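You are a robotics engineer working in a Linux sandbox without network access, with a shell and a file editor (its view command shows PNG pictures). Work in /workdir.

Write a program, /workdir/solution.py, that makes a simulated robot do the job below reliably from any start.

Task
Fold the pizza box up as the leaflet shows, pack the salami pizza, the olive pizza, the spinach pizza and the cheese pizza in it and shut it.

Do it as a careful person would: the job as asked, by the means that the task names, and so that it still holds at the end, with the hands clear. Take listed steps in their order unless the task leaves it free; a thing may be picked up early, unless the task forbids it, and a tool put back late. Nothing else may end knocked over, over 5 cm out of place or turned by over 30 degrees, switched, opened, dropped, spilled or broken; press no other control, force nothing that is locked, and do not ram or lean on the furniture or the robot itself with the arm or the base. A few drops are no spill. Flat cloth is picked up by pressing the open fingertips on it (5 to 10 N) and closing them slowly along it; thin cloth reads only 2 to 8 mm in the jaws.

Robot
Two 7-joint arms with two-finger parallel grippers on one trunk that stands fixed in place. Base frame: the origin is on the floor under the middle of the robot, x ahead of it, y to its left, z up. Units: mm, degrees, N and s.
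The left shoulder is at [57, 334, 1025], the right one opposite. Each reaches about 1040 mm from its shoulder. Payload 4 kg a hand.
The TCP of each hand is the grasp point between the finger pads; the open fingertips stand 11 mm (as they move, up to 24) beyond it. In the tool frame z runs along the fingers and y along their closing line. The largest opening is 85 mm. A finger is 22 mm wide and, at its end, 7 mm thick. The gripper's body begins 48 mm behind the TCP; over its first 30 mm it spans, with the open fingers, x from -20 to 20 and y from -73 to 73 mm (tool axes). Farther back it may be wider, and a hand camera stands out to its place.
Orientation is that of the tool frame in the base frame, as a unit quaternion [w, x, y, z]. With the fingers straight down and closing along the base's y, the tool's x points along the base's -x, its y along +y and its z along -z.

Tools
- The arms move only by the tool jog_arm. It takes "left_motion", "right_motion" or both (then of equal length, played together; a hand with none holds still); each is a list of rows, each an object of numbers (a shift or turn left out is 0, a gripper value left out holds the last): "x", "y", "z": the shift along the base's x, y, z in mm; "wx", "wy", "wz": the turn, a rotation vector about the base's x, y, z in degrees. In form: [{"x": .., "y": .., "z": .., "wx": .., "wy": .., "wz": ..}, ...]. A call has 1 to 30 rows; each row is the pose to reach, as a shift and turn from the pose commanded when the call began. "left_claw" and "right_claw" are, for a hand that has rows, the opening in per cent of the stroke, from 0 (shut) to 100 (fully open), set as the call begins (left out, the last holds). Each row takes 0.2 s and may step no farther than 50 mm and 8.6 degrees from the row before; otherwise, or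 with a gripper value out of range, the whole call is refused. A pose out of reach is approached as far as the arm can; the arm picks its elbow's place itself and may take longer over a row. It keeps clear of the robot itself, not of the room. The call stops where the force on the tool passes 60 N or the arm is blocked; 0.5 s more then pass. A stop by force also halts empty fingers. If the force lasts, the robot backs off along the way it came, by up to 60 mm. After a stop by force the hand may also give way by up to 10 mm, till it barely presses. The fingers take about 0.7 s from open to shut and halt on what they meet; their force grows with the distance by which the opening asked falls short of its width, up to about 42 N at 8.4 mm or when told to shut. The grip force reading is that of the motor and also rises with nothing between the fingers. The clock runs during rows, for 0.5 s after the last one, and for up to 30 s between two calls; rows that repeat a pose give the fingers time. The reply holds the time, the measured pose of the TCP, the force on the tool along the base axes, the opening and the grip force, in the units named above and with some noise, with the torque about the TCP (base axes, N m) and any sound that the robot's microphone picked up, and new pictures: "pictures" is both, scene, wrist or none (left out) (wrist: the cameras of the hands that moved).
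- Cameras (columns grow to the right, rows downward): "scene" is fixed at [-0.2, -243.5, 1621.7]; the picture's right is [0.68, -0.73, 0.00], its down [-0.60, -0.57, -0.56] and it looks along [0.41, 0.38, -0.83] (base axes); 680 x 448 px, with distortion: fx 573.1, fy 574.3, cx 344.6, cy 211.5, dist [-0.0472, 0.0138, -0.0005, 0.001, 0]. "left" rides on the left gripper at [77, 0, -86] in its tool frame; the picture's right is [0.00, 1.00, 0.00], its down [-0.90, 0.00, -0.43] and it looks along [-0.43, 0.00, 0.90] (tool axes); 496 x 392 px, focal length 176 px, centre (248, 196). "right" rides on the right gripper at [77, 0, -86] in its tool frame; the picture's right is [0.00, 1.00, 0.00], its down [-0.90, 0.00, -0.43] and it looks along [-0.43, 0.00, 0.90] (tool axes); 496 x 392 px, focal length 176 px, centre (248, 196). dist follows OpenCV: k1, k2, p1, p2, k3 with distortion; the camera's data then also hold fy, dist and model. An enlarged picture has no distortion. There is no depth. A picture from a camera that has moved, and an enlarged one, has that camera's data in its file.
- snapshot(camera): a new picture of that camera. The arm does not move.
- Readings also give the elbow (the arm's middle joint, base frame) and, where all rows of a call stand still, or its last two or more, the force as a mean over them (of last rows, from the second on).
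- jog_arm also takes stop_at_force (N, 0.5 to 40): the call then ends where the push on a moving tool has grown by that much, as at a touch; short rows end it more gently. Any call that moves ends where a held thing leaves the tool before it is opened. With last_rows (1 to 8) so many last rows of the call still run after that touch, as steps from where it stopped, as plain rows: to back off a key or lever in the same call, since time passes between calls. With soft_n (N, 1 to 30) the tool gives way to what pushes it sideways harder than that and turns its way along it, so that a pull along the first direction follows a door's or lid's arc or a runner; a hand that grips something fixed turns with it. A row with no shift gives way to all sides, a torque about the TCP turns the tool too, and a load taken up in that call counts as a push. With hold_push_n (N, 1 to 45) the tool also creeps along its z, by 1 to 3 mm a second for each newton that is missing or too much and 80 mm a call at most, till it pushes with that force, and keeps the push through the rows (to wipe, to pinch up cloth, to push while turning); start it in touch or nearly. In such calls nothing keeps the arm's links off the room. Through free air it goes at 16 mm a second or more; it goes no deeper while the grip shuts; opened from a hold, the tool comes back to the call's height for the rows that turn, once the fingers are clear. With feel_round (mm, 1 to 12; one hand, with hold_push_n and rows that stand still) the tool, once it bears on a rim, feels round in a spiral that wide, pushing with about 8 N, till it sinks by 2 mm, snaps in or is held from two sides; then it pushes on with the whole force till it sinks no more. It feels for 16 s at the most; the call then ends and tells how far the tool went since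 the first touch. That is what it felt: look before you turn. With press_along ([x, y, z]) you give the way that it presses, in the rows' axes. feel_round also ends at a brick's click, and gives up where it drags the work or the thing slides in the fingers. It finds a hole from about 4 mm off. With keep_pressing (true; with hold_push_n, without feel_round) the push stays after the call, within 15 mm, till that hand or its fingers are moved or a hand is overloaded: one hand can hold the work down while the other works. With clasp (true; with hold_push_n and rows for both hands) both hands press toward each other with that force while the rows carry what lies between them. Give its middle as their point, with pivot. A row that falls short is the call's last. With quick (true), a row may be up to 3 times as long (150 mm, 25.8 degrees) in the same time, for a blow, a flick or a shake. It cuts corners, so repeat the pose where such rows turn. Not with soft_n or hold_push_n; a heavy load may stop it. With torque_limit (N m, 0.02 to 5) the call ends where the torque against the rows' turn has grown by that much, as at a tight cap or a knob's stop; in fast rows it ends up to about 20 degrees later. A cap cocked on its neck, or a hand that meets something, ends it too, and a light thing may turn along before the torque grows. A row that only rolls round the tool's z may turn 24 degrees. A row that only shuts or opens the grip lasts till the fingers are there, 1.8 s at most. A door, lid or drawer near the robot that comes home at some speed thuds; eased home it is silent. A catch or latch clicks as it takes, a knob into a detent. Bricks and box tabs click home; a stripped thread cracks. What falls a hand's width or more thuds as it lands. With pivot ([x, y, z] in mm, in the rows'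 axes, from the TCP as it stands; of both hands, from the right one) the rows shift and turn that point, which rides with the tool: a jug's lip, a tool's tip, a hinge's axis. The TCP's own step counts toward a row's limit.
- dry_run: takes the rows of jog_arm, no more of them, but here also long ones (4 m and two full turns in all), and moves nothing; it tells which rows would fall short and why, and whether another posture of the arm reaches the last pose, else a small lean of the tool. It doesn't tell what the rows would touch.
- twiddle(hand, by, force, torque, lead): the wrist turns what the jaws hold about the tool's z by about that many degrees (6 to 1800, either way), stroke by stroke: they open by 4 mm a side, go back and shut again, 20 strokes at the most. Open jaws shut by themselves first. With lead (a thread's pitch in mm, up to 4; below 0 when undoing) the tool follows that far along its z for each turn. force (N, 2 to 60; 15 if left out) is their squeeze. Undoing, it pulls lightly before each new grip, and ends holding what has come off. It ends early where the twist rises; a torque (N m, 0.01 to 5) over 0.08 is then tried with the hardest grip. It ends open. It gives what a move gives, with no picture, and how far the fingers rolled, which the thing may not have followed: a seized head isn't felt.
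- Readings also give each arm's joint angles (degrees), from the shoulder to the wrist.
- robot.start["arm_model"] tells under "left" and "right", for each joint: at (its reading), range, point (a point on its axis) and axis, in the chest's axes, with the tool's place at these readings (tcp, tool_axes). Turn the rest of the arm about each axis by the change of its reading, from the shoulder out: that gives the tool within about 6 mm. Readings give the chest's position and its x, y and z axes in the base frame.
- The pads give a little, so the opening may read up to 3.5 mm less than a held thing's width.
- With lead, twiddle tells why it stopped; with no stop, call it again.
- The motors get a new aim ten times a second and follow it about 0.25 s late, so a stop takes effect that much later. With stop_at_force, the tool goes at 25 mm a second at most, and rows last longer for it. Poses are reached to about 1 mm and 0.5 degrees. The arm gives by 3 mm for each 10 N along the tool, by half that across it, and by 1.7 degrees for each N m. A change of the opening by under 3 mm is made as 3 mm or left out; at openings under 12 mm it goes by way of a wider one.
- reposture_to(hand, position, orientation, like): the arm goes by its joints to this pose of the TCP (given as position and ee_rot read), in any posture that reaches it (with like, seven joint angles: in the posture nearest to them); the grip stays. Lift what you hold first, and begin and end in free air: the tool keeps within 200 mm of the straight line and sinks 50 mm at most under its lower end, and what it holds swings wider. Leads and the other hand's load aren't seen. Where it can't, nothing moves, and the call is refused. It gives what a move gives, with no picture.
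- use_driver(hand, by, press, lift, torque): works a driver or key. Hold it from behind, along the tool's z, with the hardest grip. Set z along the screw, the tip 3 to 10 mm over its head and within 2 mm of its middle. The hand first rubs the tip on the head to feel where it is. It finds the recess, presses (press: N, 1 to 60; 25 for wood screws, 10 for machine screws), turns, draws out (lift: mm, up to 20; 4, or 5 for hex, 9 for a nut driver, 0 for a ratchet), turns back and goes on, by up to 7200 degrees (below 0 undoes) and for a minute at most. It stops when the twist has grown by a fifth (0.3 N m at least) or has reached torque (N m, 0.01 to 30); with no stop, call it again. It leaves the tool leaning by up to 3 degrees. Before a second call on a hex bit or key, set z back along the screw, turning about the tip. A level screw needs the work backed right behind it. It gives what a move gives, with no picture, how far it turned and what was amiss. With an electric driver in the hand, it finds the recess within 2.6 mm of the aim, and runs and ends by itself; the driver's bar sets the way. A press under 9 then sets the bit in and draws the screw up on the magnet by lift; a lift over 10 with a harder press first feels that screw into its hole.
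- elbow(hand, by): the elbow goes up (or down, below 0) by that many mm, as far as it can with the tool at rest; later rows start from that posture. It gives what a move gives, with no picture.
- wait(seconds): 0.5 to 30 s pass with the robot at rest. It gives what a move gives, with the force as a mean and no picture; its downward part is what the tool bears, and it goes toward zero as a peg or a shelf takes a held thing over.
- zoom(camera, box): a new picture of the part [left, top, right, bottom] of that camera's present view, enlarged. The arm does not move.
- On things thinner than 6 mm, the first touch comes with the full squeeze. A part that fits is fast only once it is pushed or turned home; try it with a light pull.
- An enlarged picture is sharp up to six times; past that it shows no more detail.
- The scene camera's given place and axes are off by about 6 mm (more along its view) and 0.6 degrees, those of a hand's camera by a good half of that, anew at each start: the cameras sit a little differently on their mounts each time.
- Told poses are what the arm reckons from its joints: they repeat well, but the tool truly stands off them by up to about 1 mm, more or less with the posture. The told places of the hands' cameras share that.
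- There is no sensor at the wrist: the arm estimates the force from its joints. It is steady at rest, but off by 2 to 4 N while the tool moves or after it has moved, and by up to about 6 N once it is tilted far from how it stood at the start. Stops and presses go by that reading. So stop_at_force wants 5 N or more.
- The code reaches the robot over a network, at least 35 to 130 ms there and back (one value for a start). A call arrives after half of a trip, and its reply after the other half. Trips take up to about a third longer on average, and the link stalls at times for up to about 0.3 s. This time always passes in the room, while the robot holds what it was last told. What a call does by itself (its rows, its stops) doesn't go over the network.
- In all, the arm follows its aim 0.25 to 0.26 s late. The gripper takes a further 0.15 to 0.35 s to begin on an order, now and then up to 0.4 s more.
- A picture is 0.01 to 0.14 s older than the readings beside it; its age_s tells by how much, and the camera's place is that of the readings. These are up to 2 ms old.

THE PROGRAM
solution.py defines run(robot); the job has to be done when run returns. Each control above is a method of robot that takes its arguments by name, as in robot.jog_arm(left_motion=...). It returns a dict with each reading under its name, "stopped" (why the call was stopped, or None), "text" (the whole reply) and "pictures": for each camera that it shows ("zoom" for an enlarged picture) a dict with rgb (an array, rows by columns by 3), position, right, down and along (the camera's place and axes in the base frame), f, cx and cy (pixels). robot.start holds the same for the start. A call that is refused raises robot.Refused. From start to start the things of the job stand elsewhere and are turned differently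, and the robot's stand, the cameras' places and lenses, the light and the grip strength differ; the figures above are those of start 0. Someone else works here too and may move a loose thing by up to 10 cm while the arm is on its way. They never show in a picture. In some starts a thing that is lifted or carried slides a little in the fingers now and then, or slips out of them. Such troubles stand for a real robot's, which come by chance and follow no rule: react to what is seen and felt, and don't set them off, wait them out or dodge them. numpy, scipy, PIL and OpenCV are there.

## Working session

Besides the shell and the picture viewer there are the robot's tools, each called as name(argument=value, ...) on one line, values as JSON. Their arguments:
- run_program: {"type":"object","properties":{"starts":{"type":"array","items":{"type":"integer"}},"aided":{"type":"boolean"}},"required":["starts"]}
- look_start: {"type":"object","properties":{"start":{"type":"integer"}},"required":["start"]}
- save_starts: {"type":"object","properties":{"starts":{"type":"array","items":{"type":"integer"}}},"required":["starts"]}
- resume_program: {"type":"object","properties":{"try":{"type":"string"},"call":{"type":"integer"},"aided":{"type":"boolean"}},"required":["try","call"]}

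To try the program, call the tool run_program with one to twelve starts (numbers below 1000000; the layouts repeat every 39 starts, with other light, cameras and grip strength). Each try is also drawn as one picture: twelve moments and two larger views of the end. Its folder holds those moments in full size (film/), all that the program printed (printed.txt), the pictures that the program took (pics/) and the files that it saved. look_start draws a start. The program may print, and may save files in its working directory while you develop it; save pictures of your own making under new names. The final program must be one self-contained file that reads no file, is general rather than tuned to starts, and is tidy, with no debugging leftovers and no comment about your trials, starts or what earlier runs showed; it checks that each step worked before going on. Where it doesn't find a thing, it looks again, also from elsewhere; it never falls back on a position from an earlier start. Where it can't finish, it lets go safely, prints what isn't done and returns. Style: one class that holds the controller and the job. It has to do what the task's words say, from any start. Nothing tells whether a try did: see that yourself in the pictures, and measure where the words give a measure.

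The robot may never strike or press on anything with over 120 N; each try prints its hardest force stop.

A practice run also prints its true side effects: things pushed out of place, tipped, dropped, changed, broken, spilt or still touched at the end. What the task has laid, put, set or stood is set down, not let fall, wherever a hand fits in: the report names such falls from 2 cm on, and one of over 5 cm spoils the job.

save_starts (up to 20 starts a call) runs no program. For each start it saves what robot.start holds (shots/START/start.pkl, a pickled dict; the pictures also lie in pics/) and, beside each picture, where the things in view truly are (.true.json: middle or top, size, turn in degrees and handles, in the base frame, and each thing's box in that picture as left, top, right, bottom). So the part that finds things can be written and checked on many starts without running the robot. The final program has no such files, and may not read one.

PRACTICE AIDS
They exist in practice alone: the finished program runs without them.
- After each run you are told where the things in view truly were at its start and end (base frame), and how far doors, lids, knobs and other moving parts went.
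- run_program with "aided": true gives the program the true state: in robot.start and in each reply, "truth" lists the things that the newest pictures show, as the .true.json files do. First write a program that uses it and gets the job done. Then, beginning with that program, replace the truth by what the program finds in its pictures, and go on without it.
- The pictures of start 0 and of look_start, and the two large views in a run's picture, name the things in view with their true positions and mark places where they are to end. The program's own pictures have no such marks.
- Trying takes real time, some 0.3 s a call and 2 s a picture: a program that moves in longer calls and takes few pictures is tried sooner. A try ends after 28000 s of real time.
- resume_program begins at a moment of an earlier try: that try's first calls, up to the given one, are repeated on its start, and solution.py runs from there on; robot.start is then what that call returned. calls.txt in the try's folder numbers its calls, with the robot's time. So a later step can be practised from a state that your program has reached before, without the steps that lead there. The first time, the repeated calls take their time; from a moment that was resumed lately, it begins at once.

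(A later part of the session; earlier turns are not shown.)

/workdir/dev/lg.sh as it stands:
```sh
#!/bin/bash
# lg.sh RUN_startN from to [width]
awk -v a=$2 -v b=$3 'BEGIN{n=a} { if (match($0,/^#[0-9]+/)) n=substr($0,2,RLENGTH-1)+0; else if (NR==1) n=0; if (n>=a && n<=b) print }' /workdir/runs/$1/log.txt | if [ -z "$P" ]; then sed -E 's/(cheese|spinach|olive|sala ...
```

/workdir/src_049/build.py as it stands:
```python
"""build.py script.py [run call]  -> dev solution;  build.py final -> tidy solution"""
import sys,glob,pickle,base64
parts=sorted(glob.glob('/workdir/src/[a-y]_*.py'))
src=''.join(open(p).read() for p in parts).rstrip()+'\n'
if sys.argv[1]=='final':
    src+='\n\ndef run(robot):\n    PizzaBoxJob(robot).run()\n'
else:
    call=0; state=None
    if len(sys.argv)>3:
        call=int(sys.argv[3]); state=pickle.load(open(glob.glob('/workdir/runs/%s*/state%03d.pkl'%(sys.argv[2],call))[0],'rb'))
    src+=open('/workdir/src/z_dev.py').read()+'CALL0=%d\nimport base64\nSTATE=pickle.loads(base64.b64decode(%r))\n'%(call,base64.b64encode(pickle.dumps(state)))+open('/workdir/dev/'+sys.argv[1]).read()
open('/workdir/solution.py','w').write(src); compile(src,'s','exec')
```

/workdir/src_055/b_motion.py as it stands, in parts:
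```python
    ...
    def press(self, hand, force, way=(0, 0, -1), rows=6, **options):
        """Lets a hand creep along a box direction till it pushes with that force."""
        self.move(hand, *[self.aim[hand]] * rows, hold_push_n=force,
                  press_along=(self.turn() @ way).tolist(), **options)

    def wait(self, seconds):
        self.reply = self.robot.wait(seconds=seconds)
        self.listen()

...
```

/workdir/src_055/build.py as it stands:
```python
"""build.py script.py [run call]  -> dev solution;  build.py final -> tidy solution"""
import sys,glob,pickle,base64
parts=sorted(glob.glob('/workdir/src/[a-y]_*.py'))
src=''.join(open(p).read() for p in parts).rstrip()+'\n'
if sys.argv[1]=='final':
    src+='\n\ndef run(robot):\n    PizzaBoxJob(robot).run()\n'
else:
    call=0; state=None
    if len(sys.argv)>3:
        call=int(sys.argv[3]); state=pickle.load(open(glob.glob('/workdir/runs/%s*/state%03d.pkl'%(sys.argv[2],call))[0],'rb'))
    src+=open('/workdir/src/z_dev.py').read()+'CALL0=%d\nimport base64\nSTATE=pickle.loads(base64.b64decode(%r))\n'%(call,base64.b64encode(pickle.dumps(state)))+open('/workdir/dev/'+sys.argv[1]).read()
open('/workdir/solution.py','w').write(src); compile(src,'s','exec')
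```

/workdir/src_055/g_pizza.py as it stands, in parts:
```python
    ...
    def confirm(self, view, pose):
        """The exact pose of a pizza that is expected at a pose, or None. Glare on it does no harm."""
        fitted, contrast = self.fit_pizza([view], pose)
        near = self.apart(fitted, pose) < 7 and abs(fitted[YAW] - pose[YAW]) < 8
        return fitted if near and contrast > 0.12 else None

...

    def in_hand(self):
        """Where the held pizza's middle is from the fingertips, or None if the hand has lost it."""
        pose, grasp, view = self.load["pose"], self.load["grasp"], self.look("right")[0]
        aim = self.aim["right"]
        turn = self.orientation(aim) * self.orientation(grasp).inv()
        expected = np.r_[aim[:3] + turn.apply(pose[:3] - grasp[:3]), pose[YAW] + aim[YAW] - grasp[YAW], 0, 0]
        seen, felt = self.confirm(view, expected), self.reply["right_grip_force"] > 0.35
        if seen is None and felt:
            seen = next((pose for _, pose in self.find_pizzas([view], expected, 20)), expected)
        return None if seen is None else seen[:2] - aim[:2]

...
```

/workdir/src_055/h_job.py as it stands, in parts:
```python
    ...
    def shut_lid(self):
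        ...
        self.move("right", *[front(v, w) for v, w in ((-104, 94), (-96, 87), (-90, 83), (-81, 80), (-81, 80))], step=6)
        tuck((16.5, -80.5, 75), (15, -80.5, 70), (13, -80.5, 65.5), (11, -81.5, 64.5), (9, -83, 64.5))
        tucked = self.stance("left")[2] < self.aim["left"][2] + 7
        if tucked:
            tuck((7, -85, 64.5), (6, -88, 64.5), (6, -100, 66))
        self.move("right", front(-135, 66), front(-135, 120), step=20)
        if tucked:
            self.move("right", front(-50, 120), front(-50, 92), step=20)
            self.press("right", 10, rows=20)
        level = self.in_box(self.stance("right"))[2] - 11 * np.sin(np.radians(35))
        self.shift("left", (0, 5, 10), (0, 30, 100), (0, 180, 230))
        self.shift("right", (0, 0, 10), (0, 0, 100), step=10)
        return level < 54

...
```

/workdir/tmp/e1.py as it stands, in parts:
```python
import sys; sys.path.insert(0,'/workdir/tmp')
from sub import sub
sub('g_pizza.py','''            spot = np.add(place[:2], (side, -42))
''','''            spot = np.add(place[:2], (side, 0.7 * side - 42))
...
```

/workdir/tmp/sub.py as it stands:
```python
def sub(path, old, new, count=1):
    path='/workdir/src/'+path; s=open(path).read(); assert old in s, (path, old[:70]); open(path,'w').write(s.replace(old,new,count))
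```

```bash
cd /workdir && n=$(grep "STEP.*shut" runs/055_start13/log.txt | awk '{print $2}'); P=1 dev/lg.sh 055_start13 $((n+8)) $((n+40)) 200 | head -30
```

```text
#540 813s shut_lid R [0. -134.3 90.9 -90. 0.4 35.] F[0.3 2.7 0.8] o0.0 g29 
#541 816s shut_lid R [0.3 -91.3 73.7 -90.1 0.4 35.] F[0. -2. 3.3] o0.0 g26 
 T: lid_flap=103 lid=73 back_wall=89
#542 818s tuck L [0. 50.5 43.7 180. 0.4 -13.9] F[0.6 3.2 2.5] o85.5 g2 R [-0.5 -93.4 56.7 -90.1 0.3 34.8] F[-0.1 -1.2 2.2] o0.0 g26 
 T: lid_flap=107 lid=78 back_wall=91
#543 819s tuck L [0.1 50. 39.5 180. 0.4 -10.4] F[-1. 1.7 2.7] o85.3 g1 R [-0.1 -109.3 59.4 -89.9 0.3 35.1] F[1.1 2.8 3.2] o0.0 g29 
 T: spinach pizza [341, 81, 753] y-178.0 t0 lid_flap=94 lid=83
#544 820s shut_lid R [0.7 -144.1 113.7 -90. 0.4 35.] F[-0. 2.4 1.1] o0.0 g29 
#545 822s shut_lid R [0.1 -59.5 85.4 -89.9 0.3 35.2] F[0.7 1.3 4.3] o0.0 g29 
#546 827s shut_lid R [0.6 -59.6 56. -89.9 0.3 35.1] F[0.9 2.4 4.2] o0.0 g26 
 T: lid_flap=89 back_wall=89 lid=91
#547 829s shut_lid L [-0.2 230.4 269.1 180.1 0.5 -10.4] F[-1.7 -1.9 -3.3] o84.7 g0 
 T: lid_flap=88
#548 832s shut_lid R [0.1 -59.3 156.4 -89.9 0.3 35.1] F[0.3 2.2 2.4] o0.0 g29 
#550 840s lid_is_down R [-109.5 -149.2 170.7 -90. -0. 29.9] F[1. 0.9 2.4] o0.0 g29 
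 E#552 R [0.76, 0.95, 0.7, 0.69] [378.8 118. 739.9 2.2] err [0.8 1.] near back ear 95(93), far back ear 95(93), near wing 98(96)
 LID True
Done: the box is folded, packed and shut.
real time 1286.1714968681335 cpu 45.745210175
```

```bash
cd /workdir && cat > tmp/e2.py <<'EOF'
import sys; sys.path.insert(0,'/workdir/tmp')
from sub import sub
sub('g_pizza.py','''        seen, felt = self.confirm(view, expected), self.reply["right_grip_force"] > 0.35
        if seen is None and felt:
''','''        seen = self.confirm(view, expected)
        if seen is None and self.grips():
''')
sub('g_pizza.py','''    def in_hand(self):''','''    def grips(self):
        """Whether the right fingers press on something. The grip is so light that it takes several readings."""
        forces = []
        for _ in range(3):
            self.wait(0.5)
            forces.append(self.reply["right_grip_force"])
        return np.mean(forces) > 0.3

    def in_hand(self):''')
sub('h_job.py','''self.press("right", 10, rows=20)''','''self.press("right", 12, rows=28)''')
EOF
python3 tmp/e2.py && python3 src/build.py all.py
```

```text
(no output)
```

run_program(starts=[210,213,214,215,216,217,218,220,221,224,225,226], aided=true)

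```text
start 210: the program ran to its end; ended at 833 s after 514 calls; force stops 0; side effects: none; picture: runs/056_start210/film.png
truly, at the start (base frame, mm): pizza box middle [489.0, 220.0, 741.0], turned 23.0 degrees; salami pizza middle [410.0, -120.0, 760.0], turned -96.0 degrees; pizza box inside top [488.0, 221.0, 743.0], turned 23.0 degrees; olive pizza middle [414.0, -36.0, 760.0], turned -94.0 degrees; spinach pizza middle [524.0, -126.0, 760.0], turned -92.0 degrees; cheese pizza middle [528.0, -42.0, 760.0], turned -90.0 degrees; pizza box back wall middle [441.0, 331.0, 741.0], turned to -0.0 degrees (shut 90.0, open 0.0); serving board middle [469.0, -81.0, 745.0], turned -93.0 degrees; pizza box right back ear middle [548.0, 376.0, 741.0], turned to 0.0 degrees (shut 90.0, open 0.0); pizza box left back ear middle [335.0, 285.0, 741.0], turned to 0.0 degrees (shut 90.0, open 0.0); pizza box right side middle [595.0, 265.0, 741.0], turned to 0.0 degrees (shut 90.0, open 0.0); pizza box left side middle [382.0, 175.0, 741.0], turned to 0.0 degrees (shut 90.0, open 0.0); green shaker lid middle [720.0, -50.0, 820.0], turned -90.0 degrees; pizza box lid middle [396.0, 437.0, 741.0], turned to 0.0 degrees (shut 90.0, open 0.0); pizza box right lid wing middle [492.0, 482.0, 741.0], turned to 0.0 degrees (shut 90.0, open 0.0); pizza box left lid wing middle [298.0, 399.0, 741.0], turned to 0.0 degrees (shut 90.0, open 0.0)
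truly, at the end (base frame, mm): pizza box middle [430.0, 131.0, 741.0], turned 2.0 degrees; pizza box inside top [430.0, 133.0, 743.0], turned 2.0 degrees; spinach pizza middle [392.0, 94.0, 753.0], turned -178.0 degrees; cheese pizza middle [464.0, 97.0, 753.0], turned -178.0 degrees; pizza box wall top middle [433.0, 38.0, 790.0], turned to 88.7 degrees (shut 90.0, open 0.0); pizza box front wall middle [433.0, 35.0, 766.0], turned to 89.4 degrees (shut 90.0, open 0.0); pizza box inner wall middle [433.0, 42.0, 766.0], turned to 90.5 degrees (shut 90.0, open 0.0); pizza box lid flap middle [433.0, 46.0, 763.0], turned to 85.3 degrees (shut 90.0, open 0.0); pizza box left side middle [338.0, 128.0, 766.0], turned to 89.6 degrees (shut 90.0, open 0.0); pizza box left lid wing middle [346.0, 133.0, 767.0], turned to 98.8 degrees (shut 90.0, open 0.0); serving board middle [469.0, -81.0, 745.0], turned -93.0 degrees; pizza box lid middle [430.0, 138.0, 786.0], turned to 94.4 degrees (shut 90.0, open 0.0); pizza box back wall middle [426.0, 229.0, 766.0], turned to 87.6 degrees (shut 90.0, open 0.0); pizza box right lid wing middle [514.0, 139.0, 767.0], turned to 97.3 degrees (shut 90.0, open 0.0); pizza box left back ear middle [362.0, 222.0, 766.0], turned to 90.4 degrees (shut 90.0, open 0.0); pizza box right side middle [521.0, 135.0, 766.0], turned to 89.6 degrees (shut 90.0, open 0.0)
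truly, parts that move: pizza box back wall turns from 90 (shut) to 0 (open) degrees: -0 at the start, -1.2 to 90.6 on the way, 87.6 at the end; pizza box right back ear turns from 90 (shut) to 0 (open) degrees: 0 at the start, -15.1 to 172 on the way, 92.4 at the end; pizza box left back ear turns from 90 (shut) to 0 (open) degrees: 0 at the start, -22.3 to 172 on the way, 90.4 at the end; pizza box right side turns from 90 (shut) to 0 (open) degrees: 0 at the start, 0 to 141.8 on the way, 89.6 at the end; pizza box left side turns from 90 (shut) to 0 (open) degrees: 0 at the start, 0 to 144.1 on the way, 89.6 at the end; pizza box lid turns from 90 (shut) to 0 (open) degrees: 0 at the start, -1 to 94.4 on the way, 94.4 at the end; pizza box right lid wing turns from 90 (shut) to 0 (open) degrees: 0 at the start, 0 to 167 on the way, 97.3 at the end; pizza box left lid wing turns from 90 (shut) to 0 (open) degrees: 0 at the start, 0 to 172 on the way, 98.8 at the end
Done: the box is folded, packed and shut.

start 213: the program ran to its end; ended at 859 s after 509 calls; force stops 0; side effects: none; picture: runs/056_start213/film.png
truly, at the start (base frame, mm): pizza box middle [409.0, 117.0, 741.0], turned 10.0 degrees; salami pizza middle [366.0, -270.0, 760.0], turned -94.0 degrees; pizza box inside top [408.0, 119.0, 743.0], turned 10.0 degrees; olive pizza middle [367.0, -186.0, 760.0], turned -92.0 degrees; spinach pizza middle [480.0, -272.0, 760.0], turned -90.0 degrees; cheese pizza middle [481.0, -188.0, 760.0], turned -88.0 degrees; leaflet middle [717.0, 64.0, 873.0], turned -86.0 degrees; pizza box right side middle [523.0, 138.0, 741.0], turned to 0.0 degrees (shut 90.0, open 0.0); pizza box right front ear middle [544.0, 17.0, 741.0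], turned to -0.0 degrees (shut 90.0, open 0.0); pizza box front wall middle [430.0, -2.0, 741.0], turned to -0.0 degrees (shut 90.0, open 0.0); pizza box right back ear middle [501.0, 256.0, 741.0], turned to 0.0 degrees (shut 90.0, open 0.0); pizza box wall top middle [435.0, -29.0, 741.0], turned to -0.0 degrees (shut 90.0, open 0.0); pizza box inner wall middle [440.0, -55.0, 741.0], turned to 0.0 degrees (shut 90.0, open 0.0); pizza box back wall middle [387.0, 236.0, 741.0], turned to -0.0 degrees (shut 90.0, open 0.0); serving board middle [423.0, -229.0, 745.0], turned -91.0 degrees; green shaker lid middle [670.0, -200.0, 820.0], turned -90.0 degrees
truly, at the end (base frame, mm): pizza box middle [379.0, 73.0, 741.0], turned 2.0 degrees; pizza box inside top [379.0, 75.0, 743.0], turned 2.0 degrees; cheese pizza middle [414.0, 39.0, 753.0], turned -178.0 degrees; pizza box wall top middle [382.0, -21.0, 790.0], turned to 89.1 degrees (shut 90.0, open 0.0); pizza box front wall middle [382.0, -24.0, 766.0], turned to 89.4 degrees (shut 90.0, open 0.0); pizza box inner wall middle [381.0, -17.0, 766.0], turned to 90.0 degrees (shut 90.0, open 0.0); pizza box lid flap middle [381.0, -12.0, 763.0], turned to 85.5 degrees (shut 90.0, open 0.0); pizza box left side middle [287.0, 70.0, 766.0], turned to 89.6 degrees (shut 90.0, open 0.0); pizza box left lid wing middle [294.0, 74.0, 767.0], turned to 98.9 degrees (shut 90.0, open 0.0); pizza box lid middle [378.0, 80.0, 786.0], turned to 94.2 degrees (shut 90.0, open 0.0); serving board middle [423.0, -229.0, 745.0], turned -91.0 degrees; pizza box right lid wing middle [463.0, 80.0, 767.0], turned to 97.8 degrees (shut 90.0, open 0.0); pizza box back wall middle [376.0, 170.0, 766.0], turned to 87.8 degrees (shut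 90.0, open 0.0); pizza box left back ear middle [311.0, 163.0, 766.0], turned to 92.5 degrees (shut 90.0, open 0.0); pizza box right side middle [470.0, 76.0, 766.0], turned to 89.5 degrees (shut 90.0, open 0.0); pizza box right back ear middle [440.0, 168.0, 766.0], turned to 90.0 degrees (shut 90.0, open 0.0)
truly, parts that move: pizza box right side turns from 90 (shut) to 0 (open) degrees: 0 at the start, 0 to 141.5 on the way, 89.5 at the end; pizza box right front ear turns from 90 (shut) to 0 (open) degrees: -0 at the start, -14.6 to 172 on the way, 89.6 at the end; pizza box front wall turns from 90 (shut) to 0 (open) degrees: -0 at the start, -0 to 90.6 on the way, 89.4 at the end; pizza box right back ear turns from 90 (shut) to 0 (open) degrees: 0 at the start, -14.6 to 172 on the way, 90 at the end; pizza box wall top turns from 90 (shut) to 0 (open) degrees: -0 at the start, -0 to 90.7 on the way, 89.1 at the end; pizza box inner wall turns from 90 (shut) to 0 (open) degrees: 0 at the start, 0 to 124 on the way, 90 at the end; pizza box back wall turns from 90 (shut) to 0 (open) degrees: -0 at the start, -1.6 to 90.7 on the way, 87.8 at the end; pizza box lid turns from 90 (shut) to 0 (open) degrees: 0 at the start, -1.1 to 94.2 on the way, 94.2 at the end
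Done: the box is folded, packed and shut.

start 214: the program ran to its end; ended at 821 s after 515 calls; force stops 0; side effects: none; picture: runs/056_start214/film.png
truly, at the start (base frame, mm): pizza box middle [414.0, 167.0, 741.0], turned -16.0 degrees; salami pizza middle [493.0, -185.0, 760.0], turned -87.0 degrees; pizza box inside top [415.0, 169.0, 743.0], turned -16.0 degrees; olive pizza middle [484.0, -102.0, 760.0], turned -85.0 degrees; spinach pizza middle [607.0, -173.0, 760.0], turned -83.0 degrees; cheese pizza middle [598.0, -90.0, 760.0], turned -81.0 degrees; pizza box back wall middle [448.0, 283.0, 741.0], turned to -0.0 degrees (shut 90.0, open 0.0); pizza box right back ear middle [559.0, 250.0, 741.0], turned to 0.0 degrees (shut 90.0, open 0.0); pizza box right side middle [525.0, 135.0, 741.0], turned to 0.0 degrees (shut 90.0, open 0.0); pizza box lid middle [481.0, 394.0, 741.0], turned to 0.0 degrees (shut 90.0, open 0.0); leaflet middle [734.0, 293.0, 873.0], turned -86.0 degrees; pizza box right lid wing middle [583.0, 367.0, 741.0], turned to 0.0 degrees (shut 90.0, open 0.0); pizza box left back ear middle [337.0, 315.0, 741.0], turned to 0.0 degrees (shut 90.0, open 0.0); serving board middle [546.0, -137.0, 745.0], turned -84.0 degrees; pizza box left side middle [303.0, 199.0, 741.0], turned to 0.0 degrees (shut 90.0, open 0.0); pizza box left lid wing middle [380.0, 427.0, 741.0], turned to 0.0 degrees (shut 90.0, open 0.0)
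truly, at the end (base frame, mm): pizza box middle [433.0, 90.0, 741.0], turned 0.0 degrees; salami pizza middle [397.0, 131.0, 753.0], turned 180.0 degrees; pizza box inside top [433.0, 91.0, 743.0], turned 0.0 degrees; olive pizza middle [468.0, 133.0, 753.0], turned -180.0 degrees; spinach pizza middle [398.0, 55.0, 753.0], turned -180.0 degrees; cheese pizza middle [468.0, 54.0, 753.0], turned -180.0 degrees; pizza box wall top middle [434.0, -4.0, 790.0], turned to 88.7 degrees (shut 90.0, open 0.0); pizza box front wall middle [434.0, -7.0, 766.0], turned to 89.4 degrees (shut 90.0, open 0.0); pizza box inner wall middle [434.0, 0.0, 766.0], turned to 90.5 degrees (shut 90.0, open 0.0); pizza box lid flap middle [434.0, 4.0, 763.0], turned to 85.3 degrees (shut 90.0, open 0.0); pizza box left side middle [342.0, 89.0, 766.0], turned to 89.6 degrees (shut 90.0, open 0.0); pizza box left lid wing middle [348.0, 94.0, 767.0], turned to 94.5 degrees (shut 90.0, open 0.0); pizza box lid middle [433.0, 97.0, 786.0], turned to 94.5 degrees (shut 90.0, open 0.0); serving board middle [546.0, -137.0, 745.0], turned -84.0 degrees; pizza box back wall middle [433.0, 187.0, 766.0], turned to 87.6 degrees (shut 90.0, open 0.0); pizza box right lid wing middle [519.0, 94.0, 767.0], turned to 93.5 degrees (shut 90.0, open 0.0)
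truly, parts that move: pizza box back wall turns from 90 (shut) to 0 (open) degrees: -0 at the start, -0.4 to 90.6 on the way, 87.6 at the end; pizza box right back ear turns from 90 (shut) to 0 (open) degrees: 0 at the start, -14.1 to 172 on the way, 91.5 at the end; pizza box right side turns from 90 (shut) to 0 (open) degrees: 0 at the start, 0 to 141.3 on the way, 89.1 at the end; pizza box lid turns from 90 (shut) to 0 (open) degrees: 0 at the start, -1.1 to 94.5 on the way, 94.5 at the end; pizza box right lid wing turns from 90 (shut) to 0 (open) degrees: 0 at the start, 0 to 158.9 on the way, 93.5 at the end; pizza box left back ear turns from 90 (shut) to 0 (open) degrees: 0 at the start, -24.9 to 172 on the way, 92.2 at the end; pizza box left side turns from 90 (shut) to 0 (open) degrees: 0 at the start, 0 to 145 on the way, 89.6 at the end; pizza box left lid wing turns from 90 (shut) to 0 (open) degrees: 0 at the start, 0 to 166 on the way, 94.5 at the end
Done: the box is folded, packed and shut.

start 215: the program ran to its end; ended at 802 s after 495 calls; force stops 0; side effects: none; picture: runs/056_start215/film.png
truly, at the start (base frame, mm): pizza box middle [486.0, 272.0, 741.0], turned 3.0 degrees; salami pizza middle [427.0, -71.0, 760.0], turned -99.0 degrees; pizza box inside top [486.0, 273.0, 743.0], turned 3.0 degrees; olive pizza middle [436.0, 13.0, 760.0], turned -97.0 degrees; spinach pizza middle [540.0, -83.0, 760.0], turned -95.0 degrees; cheese pizza middle [549.0, 1.0, 760.0], turned -93.0 degrees; serving board middle [488.0, -35.0, 745.0], turned -96.0 degrees; green shaker lid middle [720.0, 0.0, 820.0], turned -90.0 degrees; oregano shaker middle [720.0, 0.0, 776.0], turned -90.0 degrees; pizza box front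 wall middle [492.0, 151.0, 741.0], turned to -0.0 degrees (shut 90.0, open 0.0); pizza box left side middle [370.0, 265.0, 741.0], turned to 0.0 degrees (shut 90.0, open 0.0); pizza box right side middle [601.0, 278.0, 741.0], turned to 0.0 degrees (shut 90.0, open 0.0); pizza box inner wall middle [495.0, 97.0, 741.0], turned to 0.0 degrees (shut 90.0, open 0.0); pizza box wall top middle [494.0, 124.0, 741.0], turned to -0.0 degrees (shut 90.0, open 0.0); pizza box back wall middle [479.0, 392.0, 741.0], turned to -0.0 degrees (shut 90.0, open 0.0); pizza box left front ear middle [377.0, 143.0, 741.0], turned to -0.0 degrees (shut 90.0, open 0.0)
truly, at the end (base frame, mm): pizza box middle [438.0, 183.0, 741.0], turned -1.0 degrees; pizza box inside top [438.0, 185.0, 743.0], turned -1.0 degrees; spinach pizza middle [405.0, 148.0, 753.0], turned 179.0 degrees; cheese pizza middle [474.0, 147.0, 753.0], turned 179.0 degrees; pizza box wall top middle [436.0, 89.0, 790.0], turned to 88.1 degrees (shut 90.0, open 0.0); pizza box front wall middle [436.0, 86.0, 766.0], turned to 89.4 degrees (shut 90.0, open 0.0); pizza box inner wall middle [436.0, 93.0, 766.0], turned to 91.1 degrees (shut 90.0, open 0.0); pizza box lid flap middle [436.0, 98.0, 763.0], turned to 85.2 degrees (shut 90.0, open 0.0); pizza box left side middle [347.0, 185.0, 766.0], turned to 89.5 degrees (shut 90.0, open 0.0); pizza box left lid wing middle [353.0, 189.0, 767.0], turned to 94.0 degrees (shut 90.0, open 0.0); pizza box lid middle [438.0, 190.0, 786.0], turned to 94.5 degrees (shut 90.0, open 0.0); serving board middle [488.0, -35.0, 745.0], turned -96.0 degrees; pizza box right lid wing middle [524.0, 185.0, 767.0], turned to 93.5 degrees (shut 90.0, open 0.0); pizza box back wall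 middle [441.0, 281.0, 766.0], turned to 87.6 degrees (shut 90.0, open 0.0); pizza box left back ear middle [376.0, 278.0, 766.0], turned to 89.9 degrees (shut 90.0, open 0.0); pizza box right side middle [530.0, 181.0, 766.0], turned to 89.6 degrees (shut 90.0, open 0.0)
truly, parts that move: pizza box front wall turns from 90 (shut) to 0 (open) degrees: -0 at the start, -0 to 90.5 on the way, 89.4 at the end; pizza box left side turns from 90 (shut) to 0 (open) degrees: 0 at the start, 0 to 141.3 on the way, 89.5 at the end; pizza box right side turns from 90 (shut) to 0 (open) degrees: 0 at the start, 0 to 140.5 on the way, 89.6 at the end; pizza box inner wall turns from 90 (shut) to 0 (open) degrees: 0 at the start, 0 to 123 on the way, 91.1 at the end; pizza box wall top turns from 90 (shut) to 0 (open) degrees: -0 at the start, -0 to 89.7 on the way, 88.1 at the end; pizza box back wall turns from 90 (shut) to 0 (open) degrees: -0 at the start, -0.1 to 90.6 on the way, 87.6 at the end; pizza box left front ear turns from 90 (shut) to 0 (open) degrees: -0 at the start, -14.2 to 171.4 on the way, 89.6 at the end; pizza box left back ear turns from 90 (shut) to 0 (open) degrees: 0 at the start, -14.1 to 172 on the way, 89.9 at the end
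Done: the box is folded, packed and shut.

start 216: the program ran to its end; ended at 814 s after 502 calls; force stops 0; side effects: none; picture: runs/056_start216/film.png
truly, at the start (base frame, mm): pizza box middle [425.0, 187.0, 741.0], turned 20.0 degrees; salami pizza middle [443.0, -168.0, 760.0], turned -98.0 degrees; pizza box inside top [424.0, 188.0, 743.0], turned 20.0 degrees; olive pizza middle [449.0, -84.0, 760.0], turned -96.0 degrees; spinach pizza middle [556.0, -177.0, 760.0], turned -94.0 degrees; cheese pizza middle [563.0, -93.0, 760.0], turned -92.0 degrees; pizza box right side middle [534.0, 225.0, 741.0], turned to 0.0 degrees (shut 90.0, open 0.0); serving board middle [503.0, -131.0, 745.0], turned -95.0 degrees; pizza box right front ear middle [575.0, 110.0, 741.0], turned to -0.0 degrees (shut 90.0, open 0.0); pizza box front wall middle [465.0, 73.0, 741.0], turned to -0.0 degrees (shut 90.0, open 0.0); pizza box wall top middle [475.0, 47.0, 741.0], turned to -0.0 degrees (shut 90.0, open 0.0); green shaker lid middle [720.0, -100.0, 820.0], turned -90.0 degrees; pizza box inner wall middle [484.0, 22.0, 741.0], turned to 0.0 degrees (shut 90.0, open 0.0); leaflet middle [741.0, 271.0, 873.0], turned -87.0 degrees; pizza box right back ear middle [493.0, 339.0, 741.0], turned to 0.0 degrees (shut 90.0, open 0.0); pizza box back wall middle [385.0, 300.0, 741.0], turned to -0.0 degrees (shut 90.0, open 0.0)
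truly, at the end (base frame, mm): pizza box middle [436.0, 90.0, 741.0], turned 2.0 degrees; pizza box inside top [436.0, 92.0, 743.0], turned 2.0 degrees; spinach pizza middle [401.0, 56.0, 753.0], turned -178.0 degrees; cheese pizza middle [474.0, 59.0, 753.0], turned -178.0 degrees; pizza box wall top middle [439.0, -3.0, 790.0], turned to 88.5 degrees (shut 90.0, open 0.0); pizza box front wall middle [439.0, -6.0, 766.0], turned to 89.4 degrees (shut 90.0, open 0.0); pizza box inner wall middle [439.0, 1.0, 766.0], turned to 90.6 degrees (shut 90.0, open 0.0); pizza box lid flap middle [439.0, 5.0, 763.0], turned to 85.8 degrees (shut 90.0, open 0.0); pizza box left side middle [344.0, 87.0, 766.0], turned to 89.6 degrees (shut 90.0, open 0.0); pizza box left lid wing middle [351.0, 92.0, 767.0], turned to 98.9 degrees (shut 90.0, open 0.0); pizza box lid middle [435.0, 97.0, 786.0], turned to 94.0 degrees (shut 90.0, open 0.0); serving board middle [503.0, -131.0, 745.0], turned -95.0 degrees; pizza box right lid wing middle [521.0, 98.0, 767.0], turned to 95.0 degrees (shut 90.0, open 0.0); pizza box back wall middle [432.0, 188.0, 766.0], turned to 88.0 degrees (shut 90.0, open 0.0); pizza box right side middle [527.0, 94.0, 766.0], turned to 89.5 degrees (shut 90.0, open 0.0); pizza box left back ear middle [368.0, 181.0, 766.0], turned to 90.6 degrees (shut 90.0, open 0.0)
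truly, parts that move: pizza box right side turns from 90 (shut) to 0 (open) degrees: 0 at the start, 0 to 141.6 on the way, 89.5 at the end; pizza box right front ear turns from 90 (shut) to 0 (open) degrees: -0 at the start, -14.7 to 172 on the way, 89.6 at the end; pizza box front wall turns from 90 (shut) to 0 (open) degrees: -0 at the start, -0 to 90.5 on the way, 89.4 at the end; pizza box wall top turns from 90 (shut) to 0 (open) degrees: -0 at the start, -0 to 90.1 on the way, 88.5 at the end; pizza box inner wall turns from 90 (shut) to 0 (open) degrees: 0 at the start, 0 to 122.6 on the way, 90.6 at the end; pizza box right back ear turns from 90 (shut) to 0 (open) degrees: 0 at the start, -14.7 to 171.8 on the way, 90.9 at the end; pizza box back wall turns from 90 (shut) to 0 (open) degrees: -0 at the start, -0.4 to 90.6 on the way, 88 at the end; pizza box left back ear turns from 90 (shut) to 0 (open) degrees: 0 at the start, -27.9 to 171.1 on the way, 90.6 at the end
Done: the box is folded, packed and shut.

start 217: the program ran to its end; ended at 864 s after 544 calls; force stops 0; side effects: none; picture: runs/056_start217/film.png
truly, at the start (base frame, mm): pizza box middle [476.0, 266.0, 741.0], turned 14.0 degrees; salami pizza middle [415.0, -68.0, 760.0], turned -102.0 degrees; pizza box inside top [476.0, 268.0, 743.0], turned 14.0 degrees; olive pizza middle [429.0, 15.0, 760.0], turned -100.0 degrees; spinach pizza middle [528.0, -86.0, 760.0], turned -98.0 degrees; cheese pizza middle [541.0, -3.0, 760.0], turned -96.0 degrees; serving board middle [478.0, -35.0, 745.0], turned -99.0 degrees; pizza box left side middle [364.0, 238.0, 741.0], turned to 0.0 degrees (shut 90.0, open 0.0); pizza box left front ear middle [394.0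, 120.0, 741.0], turned to -0.0 degrees (shut 90.0, open 0.0); pizza box inner wall middle [519.0, 97.0, 741.0], turned to 0.0 degrees (shut 90.0, open 0.0); green shaker lid middle [720.0, 0.0, 820.0], turned -90.0 degrees; pizza box front wall middle [506.0, 149.0, 741.0], turned to -0.0 degrees (shut 90.0, open 0.0); pizza box wall top middle [512.0, 123.0, 741.0], turned to -0.0 degrees (shut 90.0, open 0.0); pizza box left back ear middle [335.0, 355.0, 741.0], turned to 0.0 degrees (shut 90.0, open 0.0); oregano shaker middle [720.0, 0.0, 776.0], turned -90.0 degrees; pizza box back wall middle [447.0, 384.0, 741.0], turned to -0.0 degrees (shut 90.0, open 0.0)
truly, at the end (base frame, mm): pizza box middle [431.0, 186.0, 741.0], turned 2.0 degrees; pizza box inside top [431.0, 188.0, 743.0], turned 2.0 degrees; spinach pizza middle [395.0, 149.0, 753.0], turned -178.0 degrees; cheese pizza middle [467.0, 151.0, 753.0], turned -178.0 degrees; pizza box wall top middle [435.0, 93.0, 790.0], turned to 88.3 degrees (shut 90.0, open 0.0); pizza box front wall middle [435.0, 89.0, 766.0], turned to 89.4 degrees (shut 90.0, open 0.0); pizza box inner wall middle [434.0, 96.0, 766.0], turned to 90.8 degrees (shut 90.0, open 0.0); pizza box lid flap middle [434.0, 101.0, 763.0], turned to 85.2 degrees (shut 90.0, open 0.0); pizza box left side middle [340.0, 183.0, 766.0], turned to 89.6 degrees (shut 90.0, open 0.0); pizza box left lid wing middle [347.0, 188.0, 767.0], turned to 98.7 degrees (shut 90.0, open 0.0); serving board middle [478.0, -35.0, 745.0], turned -99.0 degrees; pizza box lid middle [431.0, 193.0, 786.0], turned to 94.5 degrees (shut 90.0, open 0.0); pizza box right lid wing middle [516.0, 194.0, 767.0], turned to 95.6 degrees (shut 90.0, open 0.0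); pizza box back wall middle [428.0, 284.0, 766.0], turned to 87.6 degrees (shut 90.0, open 0.0); pizza box left back ear middle [363.0, 277.0, 766.0], turned to 89.6 degrees (shut 90.0, open 0.0); pizza box right side middle [523.0, 189.0, 766.0], turned to 89.6 degrees (shut 90.0, open 0.0)
truly, parts that move: pizza box left side turns from 90 (shut) to 0 (open) degrees: 0 at the start, 0 to 144.6 on the way, 89.6 at the end; pizza box left front ear turns from 90 (shut) to 0 (open) degrees: -0 at the start, -23.7 to 172 on the way, 89.6 at the end; pizza box inner wall turns from 90 (shut) to 0 (open) degrees: 0 at the start, 0 to 125 on the way, 90.8 at the end; pizza box front wall turns from 90 (shut) to 0 (open) degrees: -0 at the start, -0 to 90.7 on the way, 89.4 at the end; pizza box wall top turns from 90 (shut) to 0 (open) degrees: -0 at the start, -0.1 to 90 on the way, 88.3 at the end; pizza box left back ear turns from 90 (shut) to 0 (open) degrees: 0 at the start, -23.6 to 172 on the way, 89.6 at the end; pizza box back wall turns from 90 (shut) to 0 (open) degrees: -0 at the start, -0.1 to 90.6 on the way, 87.6 at the end; pizza box left lid wing turns from 90 (shut) to 0 (open) degrees: 0 at the start, 0 to 172 on the way, 98.7 at the end
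Done: the box is folded, packed and shut.

start 218: the program ran to its end; ended at 778 s after 496 calls; force stops 0; side effects: none; picture: runs/056_start218/film.png
truly, at the start (base frame, mm): pizza box middle [367.0, 168.0, 741.0], turned 11.0 degrees; salami pizza middle [348.0, -191.0, 760.0], turned -93.0 degrees; pizza box inside top [367.0, 170.0, 743.0], turned 11.0 degrees; olive pizza middle [348.0, -107.0, 760.0], turned -91.0 degrees; spinach pizza middle [462.0, -191.0, 760.0], turned -89.0 degrees; cheese pizza middle [462.0, -107.0, 760.0], turned -87.0 degrees; leaflet middle [656.0, 286.0, 873.0], turned -89.0 degrees; green shaker lid middle [620.0, -100.0, 820.0], turned -90.0 degrees; pizza box right side middle [480.0, 191.0, 741.0], turned to 0.0 degrees (shut 90.0, open 0.0); pizza box right front ear middle [505.0, 71.0, 741.0], turned to -0.0 degrees (shut 90.0, open 0.0); serving board middle [405.0, -149.0, 745.0], turned -90.0 degrees; oregano shaker middle [620.0, -100.0, 776.0], turned -90.0 degrees; pizza box front wall middle [391.0, 49.0, 741.0], turned to -0.0 degrees (shut 90.0, open 0.0); pizza box right back ear middle [456.0, 309.0, 741.0], turned to 0.0 degrees (shut 90.0, open 0.0); pizza box wall top middle [396.0, 23.0, 741.0], turned to -0.0 degrees (shut 90.0, open 0.0); pizza box inner wall middle [402.0, -4.0, 741.0], turned to 0.0 degrees (shut 90.0, open 0.0)
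truly, at the end (base frame, mm): pizza box middle [358.0, 93.0, 741.0], turned -1.0 degrees; pizza box inside top [358.0, 95.0, 743.0], turned -1.0 degrees; spinach pizza middle [318.0, 57.0, 753.0], turned 179.0 degrees; cheese pizza middle [392.0, 58.0, 753.0], turned 179.0 degrees; pizza box wall top middle [357.0, -1.0, 790.0], turned to 88.6 degrees (shut 90.0, open 0.0); pizza box front wall middle [357.0, -4.0, 766.0], turned to 89.4 degrees (shut 90.0, open 0.0); pizza box inner wall middle [357.0, 3.0, 766.0], turned to 90.5 degrees (shut 90.0, open 0.0); pizza box lid flap middle [357.0, 8.0, 763.0], turned to 85.3 degrees (shut 90.0, open 0.0); pizza box left side middle [266.0, 94.0, 766.0], turned to 89.6 degrees (shut 90.0, open 0.0); pizza box left lid wing middle [274.0, 99.0, 767.0], turned to 98.0 degrees (shut 90.0, open 0.0); pizza box lid middle [358.0, 100.0, 786.0], turned to 94.4 degrees (shut 90.0, open 0.0); serving board middle [405.0, -149.0, 745.0], turned -90.0 degrees; pizza box right lid wing middle [443.0, 96.0, 767.0], turned to 96.7 degrees (shut 90.0, open 0.0); pizza box back wall middle [359.0, 191.0, 766.0], turned to 87.7 degrees (shut 90.0, open 0.0); pizza box left back ear middle [295.0, 187.0, 766.0], turned to 91.1 degrees (shut 90.0, open 0.0); pizza box right side middle [450.0, 92.0, 766.0], turned to 89.6 degrees (shut 90.0, open 0.0)
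truly, parts that move: pizza box right side turns from 90 (shut) to 0 (open) degrees: 0 at the start, 0 to 141.4 on the way, 89.6 at the end; pizza box right front ear turns from 90 (shut) to 0 (open) degrees: -0 at the start, -14.4 to 172 on the way, 89.6 at the end; pizza box front wall turns from 90 (shut) to 0 (open) degrees: -0 at the start, -0 to 90.5 on the way, 89.4 at the end; pizza box right back ear turns from 90 (shut) to 0 (open) degrees: 0 at the start, -14.4 to 172 on the way, 91.9 at the end; pizza box wall top turns from 90 (shut) to 0 (open) degrees: -0 at the start, -0 to 90.2 on the way, 88.6 at the end; pizza box inner wall turns from 90 (shut) to 0 (open) degrees: 0 at the start, 0 to 124.7 on the way, 90.5 at the end; pizza box back wall turns from 90 (shut) to 0 (open) degrees: -0 at the start, -1.3 to 90.6 on the way, 87.7 at the end; pizza box left back ear turns from 90 (shut) to 0 (open) degrees: 0 at the start, -21.8 to 172 on the way, 91.1 at the end
Done: the box is folded, packed and shut.

start 220: the program ran to its end; ended at 876 s after 545 calls; force stops 0; side effects: none; picture: runs/056_start220/film.png
truly, at the start (base frame, mm): pizza box middle [366.0, 293.0, 741.0], turned 6.0 degrees; salami pizza middle [380.0, -100.0, 760.0], turned -93.0 degrees; pizza box inside top [365.0, 295.0, 743.0], turned 6.0 degrees; olive pizza middle [380.0, -16.0, 760.0], turned -91.0 degrees; spinach pizza middle [494.0, -101.0, 760.0], turned -89.0 degrees; cheese pizza middle [494.0, -17.0, 760.0], turned -87.0 degrees; leaflet middle [709.0, 376.0, 873.0], turned -95.0 degrees; pizza box right side middle [481.0, 305.0, 741.0], turned to 0.0 degrees (shut 90.0, open 0.0); pizza box right back ear middle [469.0,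 424.0, 741.0], turned to 0.0 degrees (shut 90.0, open 0.0); serving board middle [437.0, -59.0, 745.0], turned -90.0 degrees; green shaker lid middle [670.0, 0.0, 820.0], turned -90.0 degrees; pizza box right front ear middle [492.0, 183.0, 741.0], turned to -0.0 degrees (shut 90.0, open 0.0); pizza box back wall middle [354.0, 414.0, 741.0], turned to -0.0 degrees (shut 90.0, open 0.0); pizza box right lid wing middle [448.0, 542.0, 741.0], turned to 0.0 degrees (shut 90.0, open 0.0); oregano shaker middle [670.0, 0.0, 776.0], turned -90.0 degrees; pizza box front wall middle [377.0, 173.0, 741.0], turned to -0.0 degrees (shut 90.0, open 0.0)
truly, at the end (base frame, mm): pizza box middle [384.0, 150.0, 741.0], turned 0.0 degrees; pizza box inside top [384.0, 151.0, 743.0], turned 0.0 degrees; spinach pizza middle [347.0, 115.0, 753.0], turned -180.0 degrees; cheese pizza middle [418.0, 115.0, 753.0], turned -180.0 degrees; pizza box wall top middle [384.0, 56.0, 790.0], turned to 87.7 degrees (shut 90.0, open 0.0); pizza box front wall middle [384.0, 53.0, 766.0], turned to 89.4 degrees (shut 90.0, open 0.0); pizza box inner wall middle [384.0, 60.0, 766.0], turned to 91.5 degrees (shut 90.0, open 0.0); pizza box lid flap middle [384.0, 64.0, 763.0], turned to 86.1 degrees (shut 90.0, open 0.0); pizza box left side middle [292.0, 149.0, 766.0], turned to 89.5 degrees (shut 90.0, open 0.0); pizza box left lid wing middle [300.0, 153.0, 767.0], turned to 98.7 degrees (shut 90.0, open 0.0); pizza box lid middle [384.0, 156.0, 786.0], turned to 93.8 degrees (shut 90.0, open 0.0); serving board middle [437.0, -59.0, 745.0], turned -90.0 degrees; pizza box right lid wing middle [469.0, 154.0, 767.0], turned to 94.0 degrees (shut 90.0, open 0.0); pizza box back wall middle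 [383.0, 247.0, 766.0], turned to 88.3 degrees (shut 90.0, open 0.0); pizza box left back ear middle [319.0, 243.0, 766.0], turned to 89.5 degrees (shut 90.0, open 0.0); pizza box right side middle [475.0, 150.0, 766.0], turned to 89.5 degrees (shut 90.0, open 0.0)
truly, parts that move: pizza box right side turns from 90 (shut) to 0 (open) degrees: 0 at the start, 0 to 141.2 on the way, 89.5 at the end; pizza box right back ear turns from 90 (shut) to 0 (open) degrees: 0 at the start, -13.9 to 172 on the way, 90.7 at the end; pizza box right front ear turns from 90 (shut) to 0 (open) degrees: -0 at the start, -13.9 to 172 on the way, 89.6 at the end; pizza box back wall turns from 90 (shut) to 0 (open) degrees: -0 at the start, -0.1 to 90.6 on the way, 88.3 at the end; pizza box right lid wing turns from 90 (shut) to 0 (open) degrees: 0 at the start, 0 to 159.7 on the way, 94 at the end; pizza box front wall turns from 90 (shut) to 0 (open) degrees: -0 at the start, -0 to 90.5 on the way, 89.4 at the end; pizza box left side turns from 90 (shut) to 0 (open) degrees: 0 at the start, 0 to 144.6 on the way, 89.5 at the end; pizza box wall top turns from 90 (shut) to 0 (open) degrees: -0 at the start, -0.1 to 89.4 on the way, 87.7 at the end
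Done: the box is folded, packed and shut.

start 221: the program ran to its end; ended at 787 s after 497 calls; force stops 0; side effects: none; picture: runs/056_start221/film.png
truly, at the start (base frame, mm): pizza box middle [373.0, 162.0, 741.0], turned 2.0 degrees; salami pizza middle [424.0, -106.0, 760.0], turned 92.0 degrees; pizza box inside top [373.0, 164.0, 743.0], turned 2.0 degrees; olive pizza middle [432.0, -190.0, 760.0], turned 94.0 degrees; spinach pizza middle [311.0, -116.0, 760.0], turned 96.0 degrees; cheese pizza middle [318.0, -200.0, 760.0], turned 98.0 degrees; pizza box right back ear middle [484.0, 287.0, 741.0], turned to 0.0 degrees (shut 90.0, open 0.0); pizza box right side middle [488.0, 167.0, 741.0], turned to 0.0 degrees (shut 90.0, open 0.0); green shaker lid middle [670.0, -100.0, 820.0], turned -90.0 degrees; leaflet middle [696.0, 183.0, 873.0], turned -92.0 degrees; serving board middle [371.0, -153.0, 745.0], turned 95.0 degrees; pizza box back wall middle [368.0, 283.0, 741.0], turned to -0.0 degrees (shut 90.0, open 0.0); oregano shaker middle [670.0, -100.0, 776.0], turned -90.0 degrees; pizza box right lid wing middle [470.0, 406.0, 741.0], turned to 0.0 degrees (shut 90.0, open 0.0); pizza box right front ear middle [493.0, 44.0, 741.0], turned to -0.0 degrees (shut 90.0, open 0.0); pizza box lid middle [364.0, 398.0, 741.0], turned to 0.0 degrees (shut 90.0, open 0.0)
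truly, at the end (base frame, mm): pizza box middle [385.0, 91.0, 741.0], turned 1.0 degrees; pizza box inside top [385.0, 93.0, 743.0], turned 1.0 degrees; spinach pizza middle [346.0, 55.0, 753.0], turned 1.0 degrees; pizza box wall top middle [386.0, -3.0, 790.0], turned to 88.5 degrees (shut 90.0, open 0.0); pizza box front wall middle [386.0, -6.0, 766.0], turned to 89.4 degrees (shut 90.0, open 0.0); pizza box inner wall middle [386.0, 1.0, 766.0], turned to 90.6 degrees (shut 90.0, open 0.0); pizza box lid flap middle [386.0, 6.0, 763.0], turned to 85.3 degrees (shut 90.0, open 0.0); serving board middle [371.0, -153.0, 745.0], turned 95.0 degrees; pizza box left side middle [293.0, 90.0, 766.0], turned to 89.6 degrees (shut 90.0, open 0.0); pizza box left lid wing middle [300.0, 94.0, 767.0], turned to 98.4 degrees (shut 90.0, open 0.0); pizza box lid middle [385.0, 98.0, 786.0], turned to 94.5 degrees (shut 90.0, open 0.0); pizza box back wall middle [383.0, 189.0, 766.0], turned to 87.6 degrees (shut 90.0, open 0.0); pizza box right lid wing middle [469.0, 96.0, 767.0], turned to 97.2 degrees (shut 90.0, open 0.0); pizza box left back ear middle [319.0, 183.0, 766.0], turned to 90.1 degrees (shut 90.0, open 0.0); pizza box right side middle [476.0, 92.0, 766.0], turned to 89.6 degrees (shut 90.0, open 0.0); pizza box right back ear middle [448.0, 185.0, 766.0], turned to 89.9 degrees (shut 90.0, open 0.0)
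truly, parts that move: pizza box right back ear turns from 90 (shut) to 0 (open) degrees: 0 at the start, -16.4 to 172 on the way, 89.9 at the end; pizza box right side turns from 90 (shut) to 0 (open) degrees: 0 at the start, 0 to 141.9 on the way, 89.6 at the end; pizza box back wall turns from 90 (shut) to 0 (open) degrees: -0 at the start, -1.4 to 90.6 on the way, 87.6 at the end; pizza box right lid wing turns from 90 (shut) to 0 (open) degrees: 0 at the start, 0 to 167.3 on the way, 97.2 at the end; pizza box right front ear turns from 90 (shut) to 0 (open) degrees: -0 at the start, -16.5 to 170.7 on the way, 89.6 at the end; pizza box lid turns from 90 (shut) to 0 (open) degrees: 0 at the start, -1.2 to 94.5 on the way, 94.5 at the end; pizza box inner wall turns from 90 (shut) to 0 (open) degrees: 0 at the start, 0 to 123.1 on the way, 90.6 at the end; pizza box wall top turns from 90 (shut) to 0 (open) degrees: -0 at the start, -0 to 90.1 on the way, 88.5 at the end
Done: the box is folded, packed and shut.

start 224: the program ran to its end; ended at 781 s after 497 calls; force stops 0; side effects: none; picture: runs/056_start224/film.png
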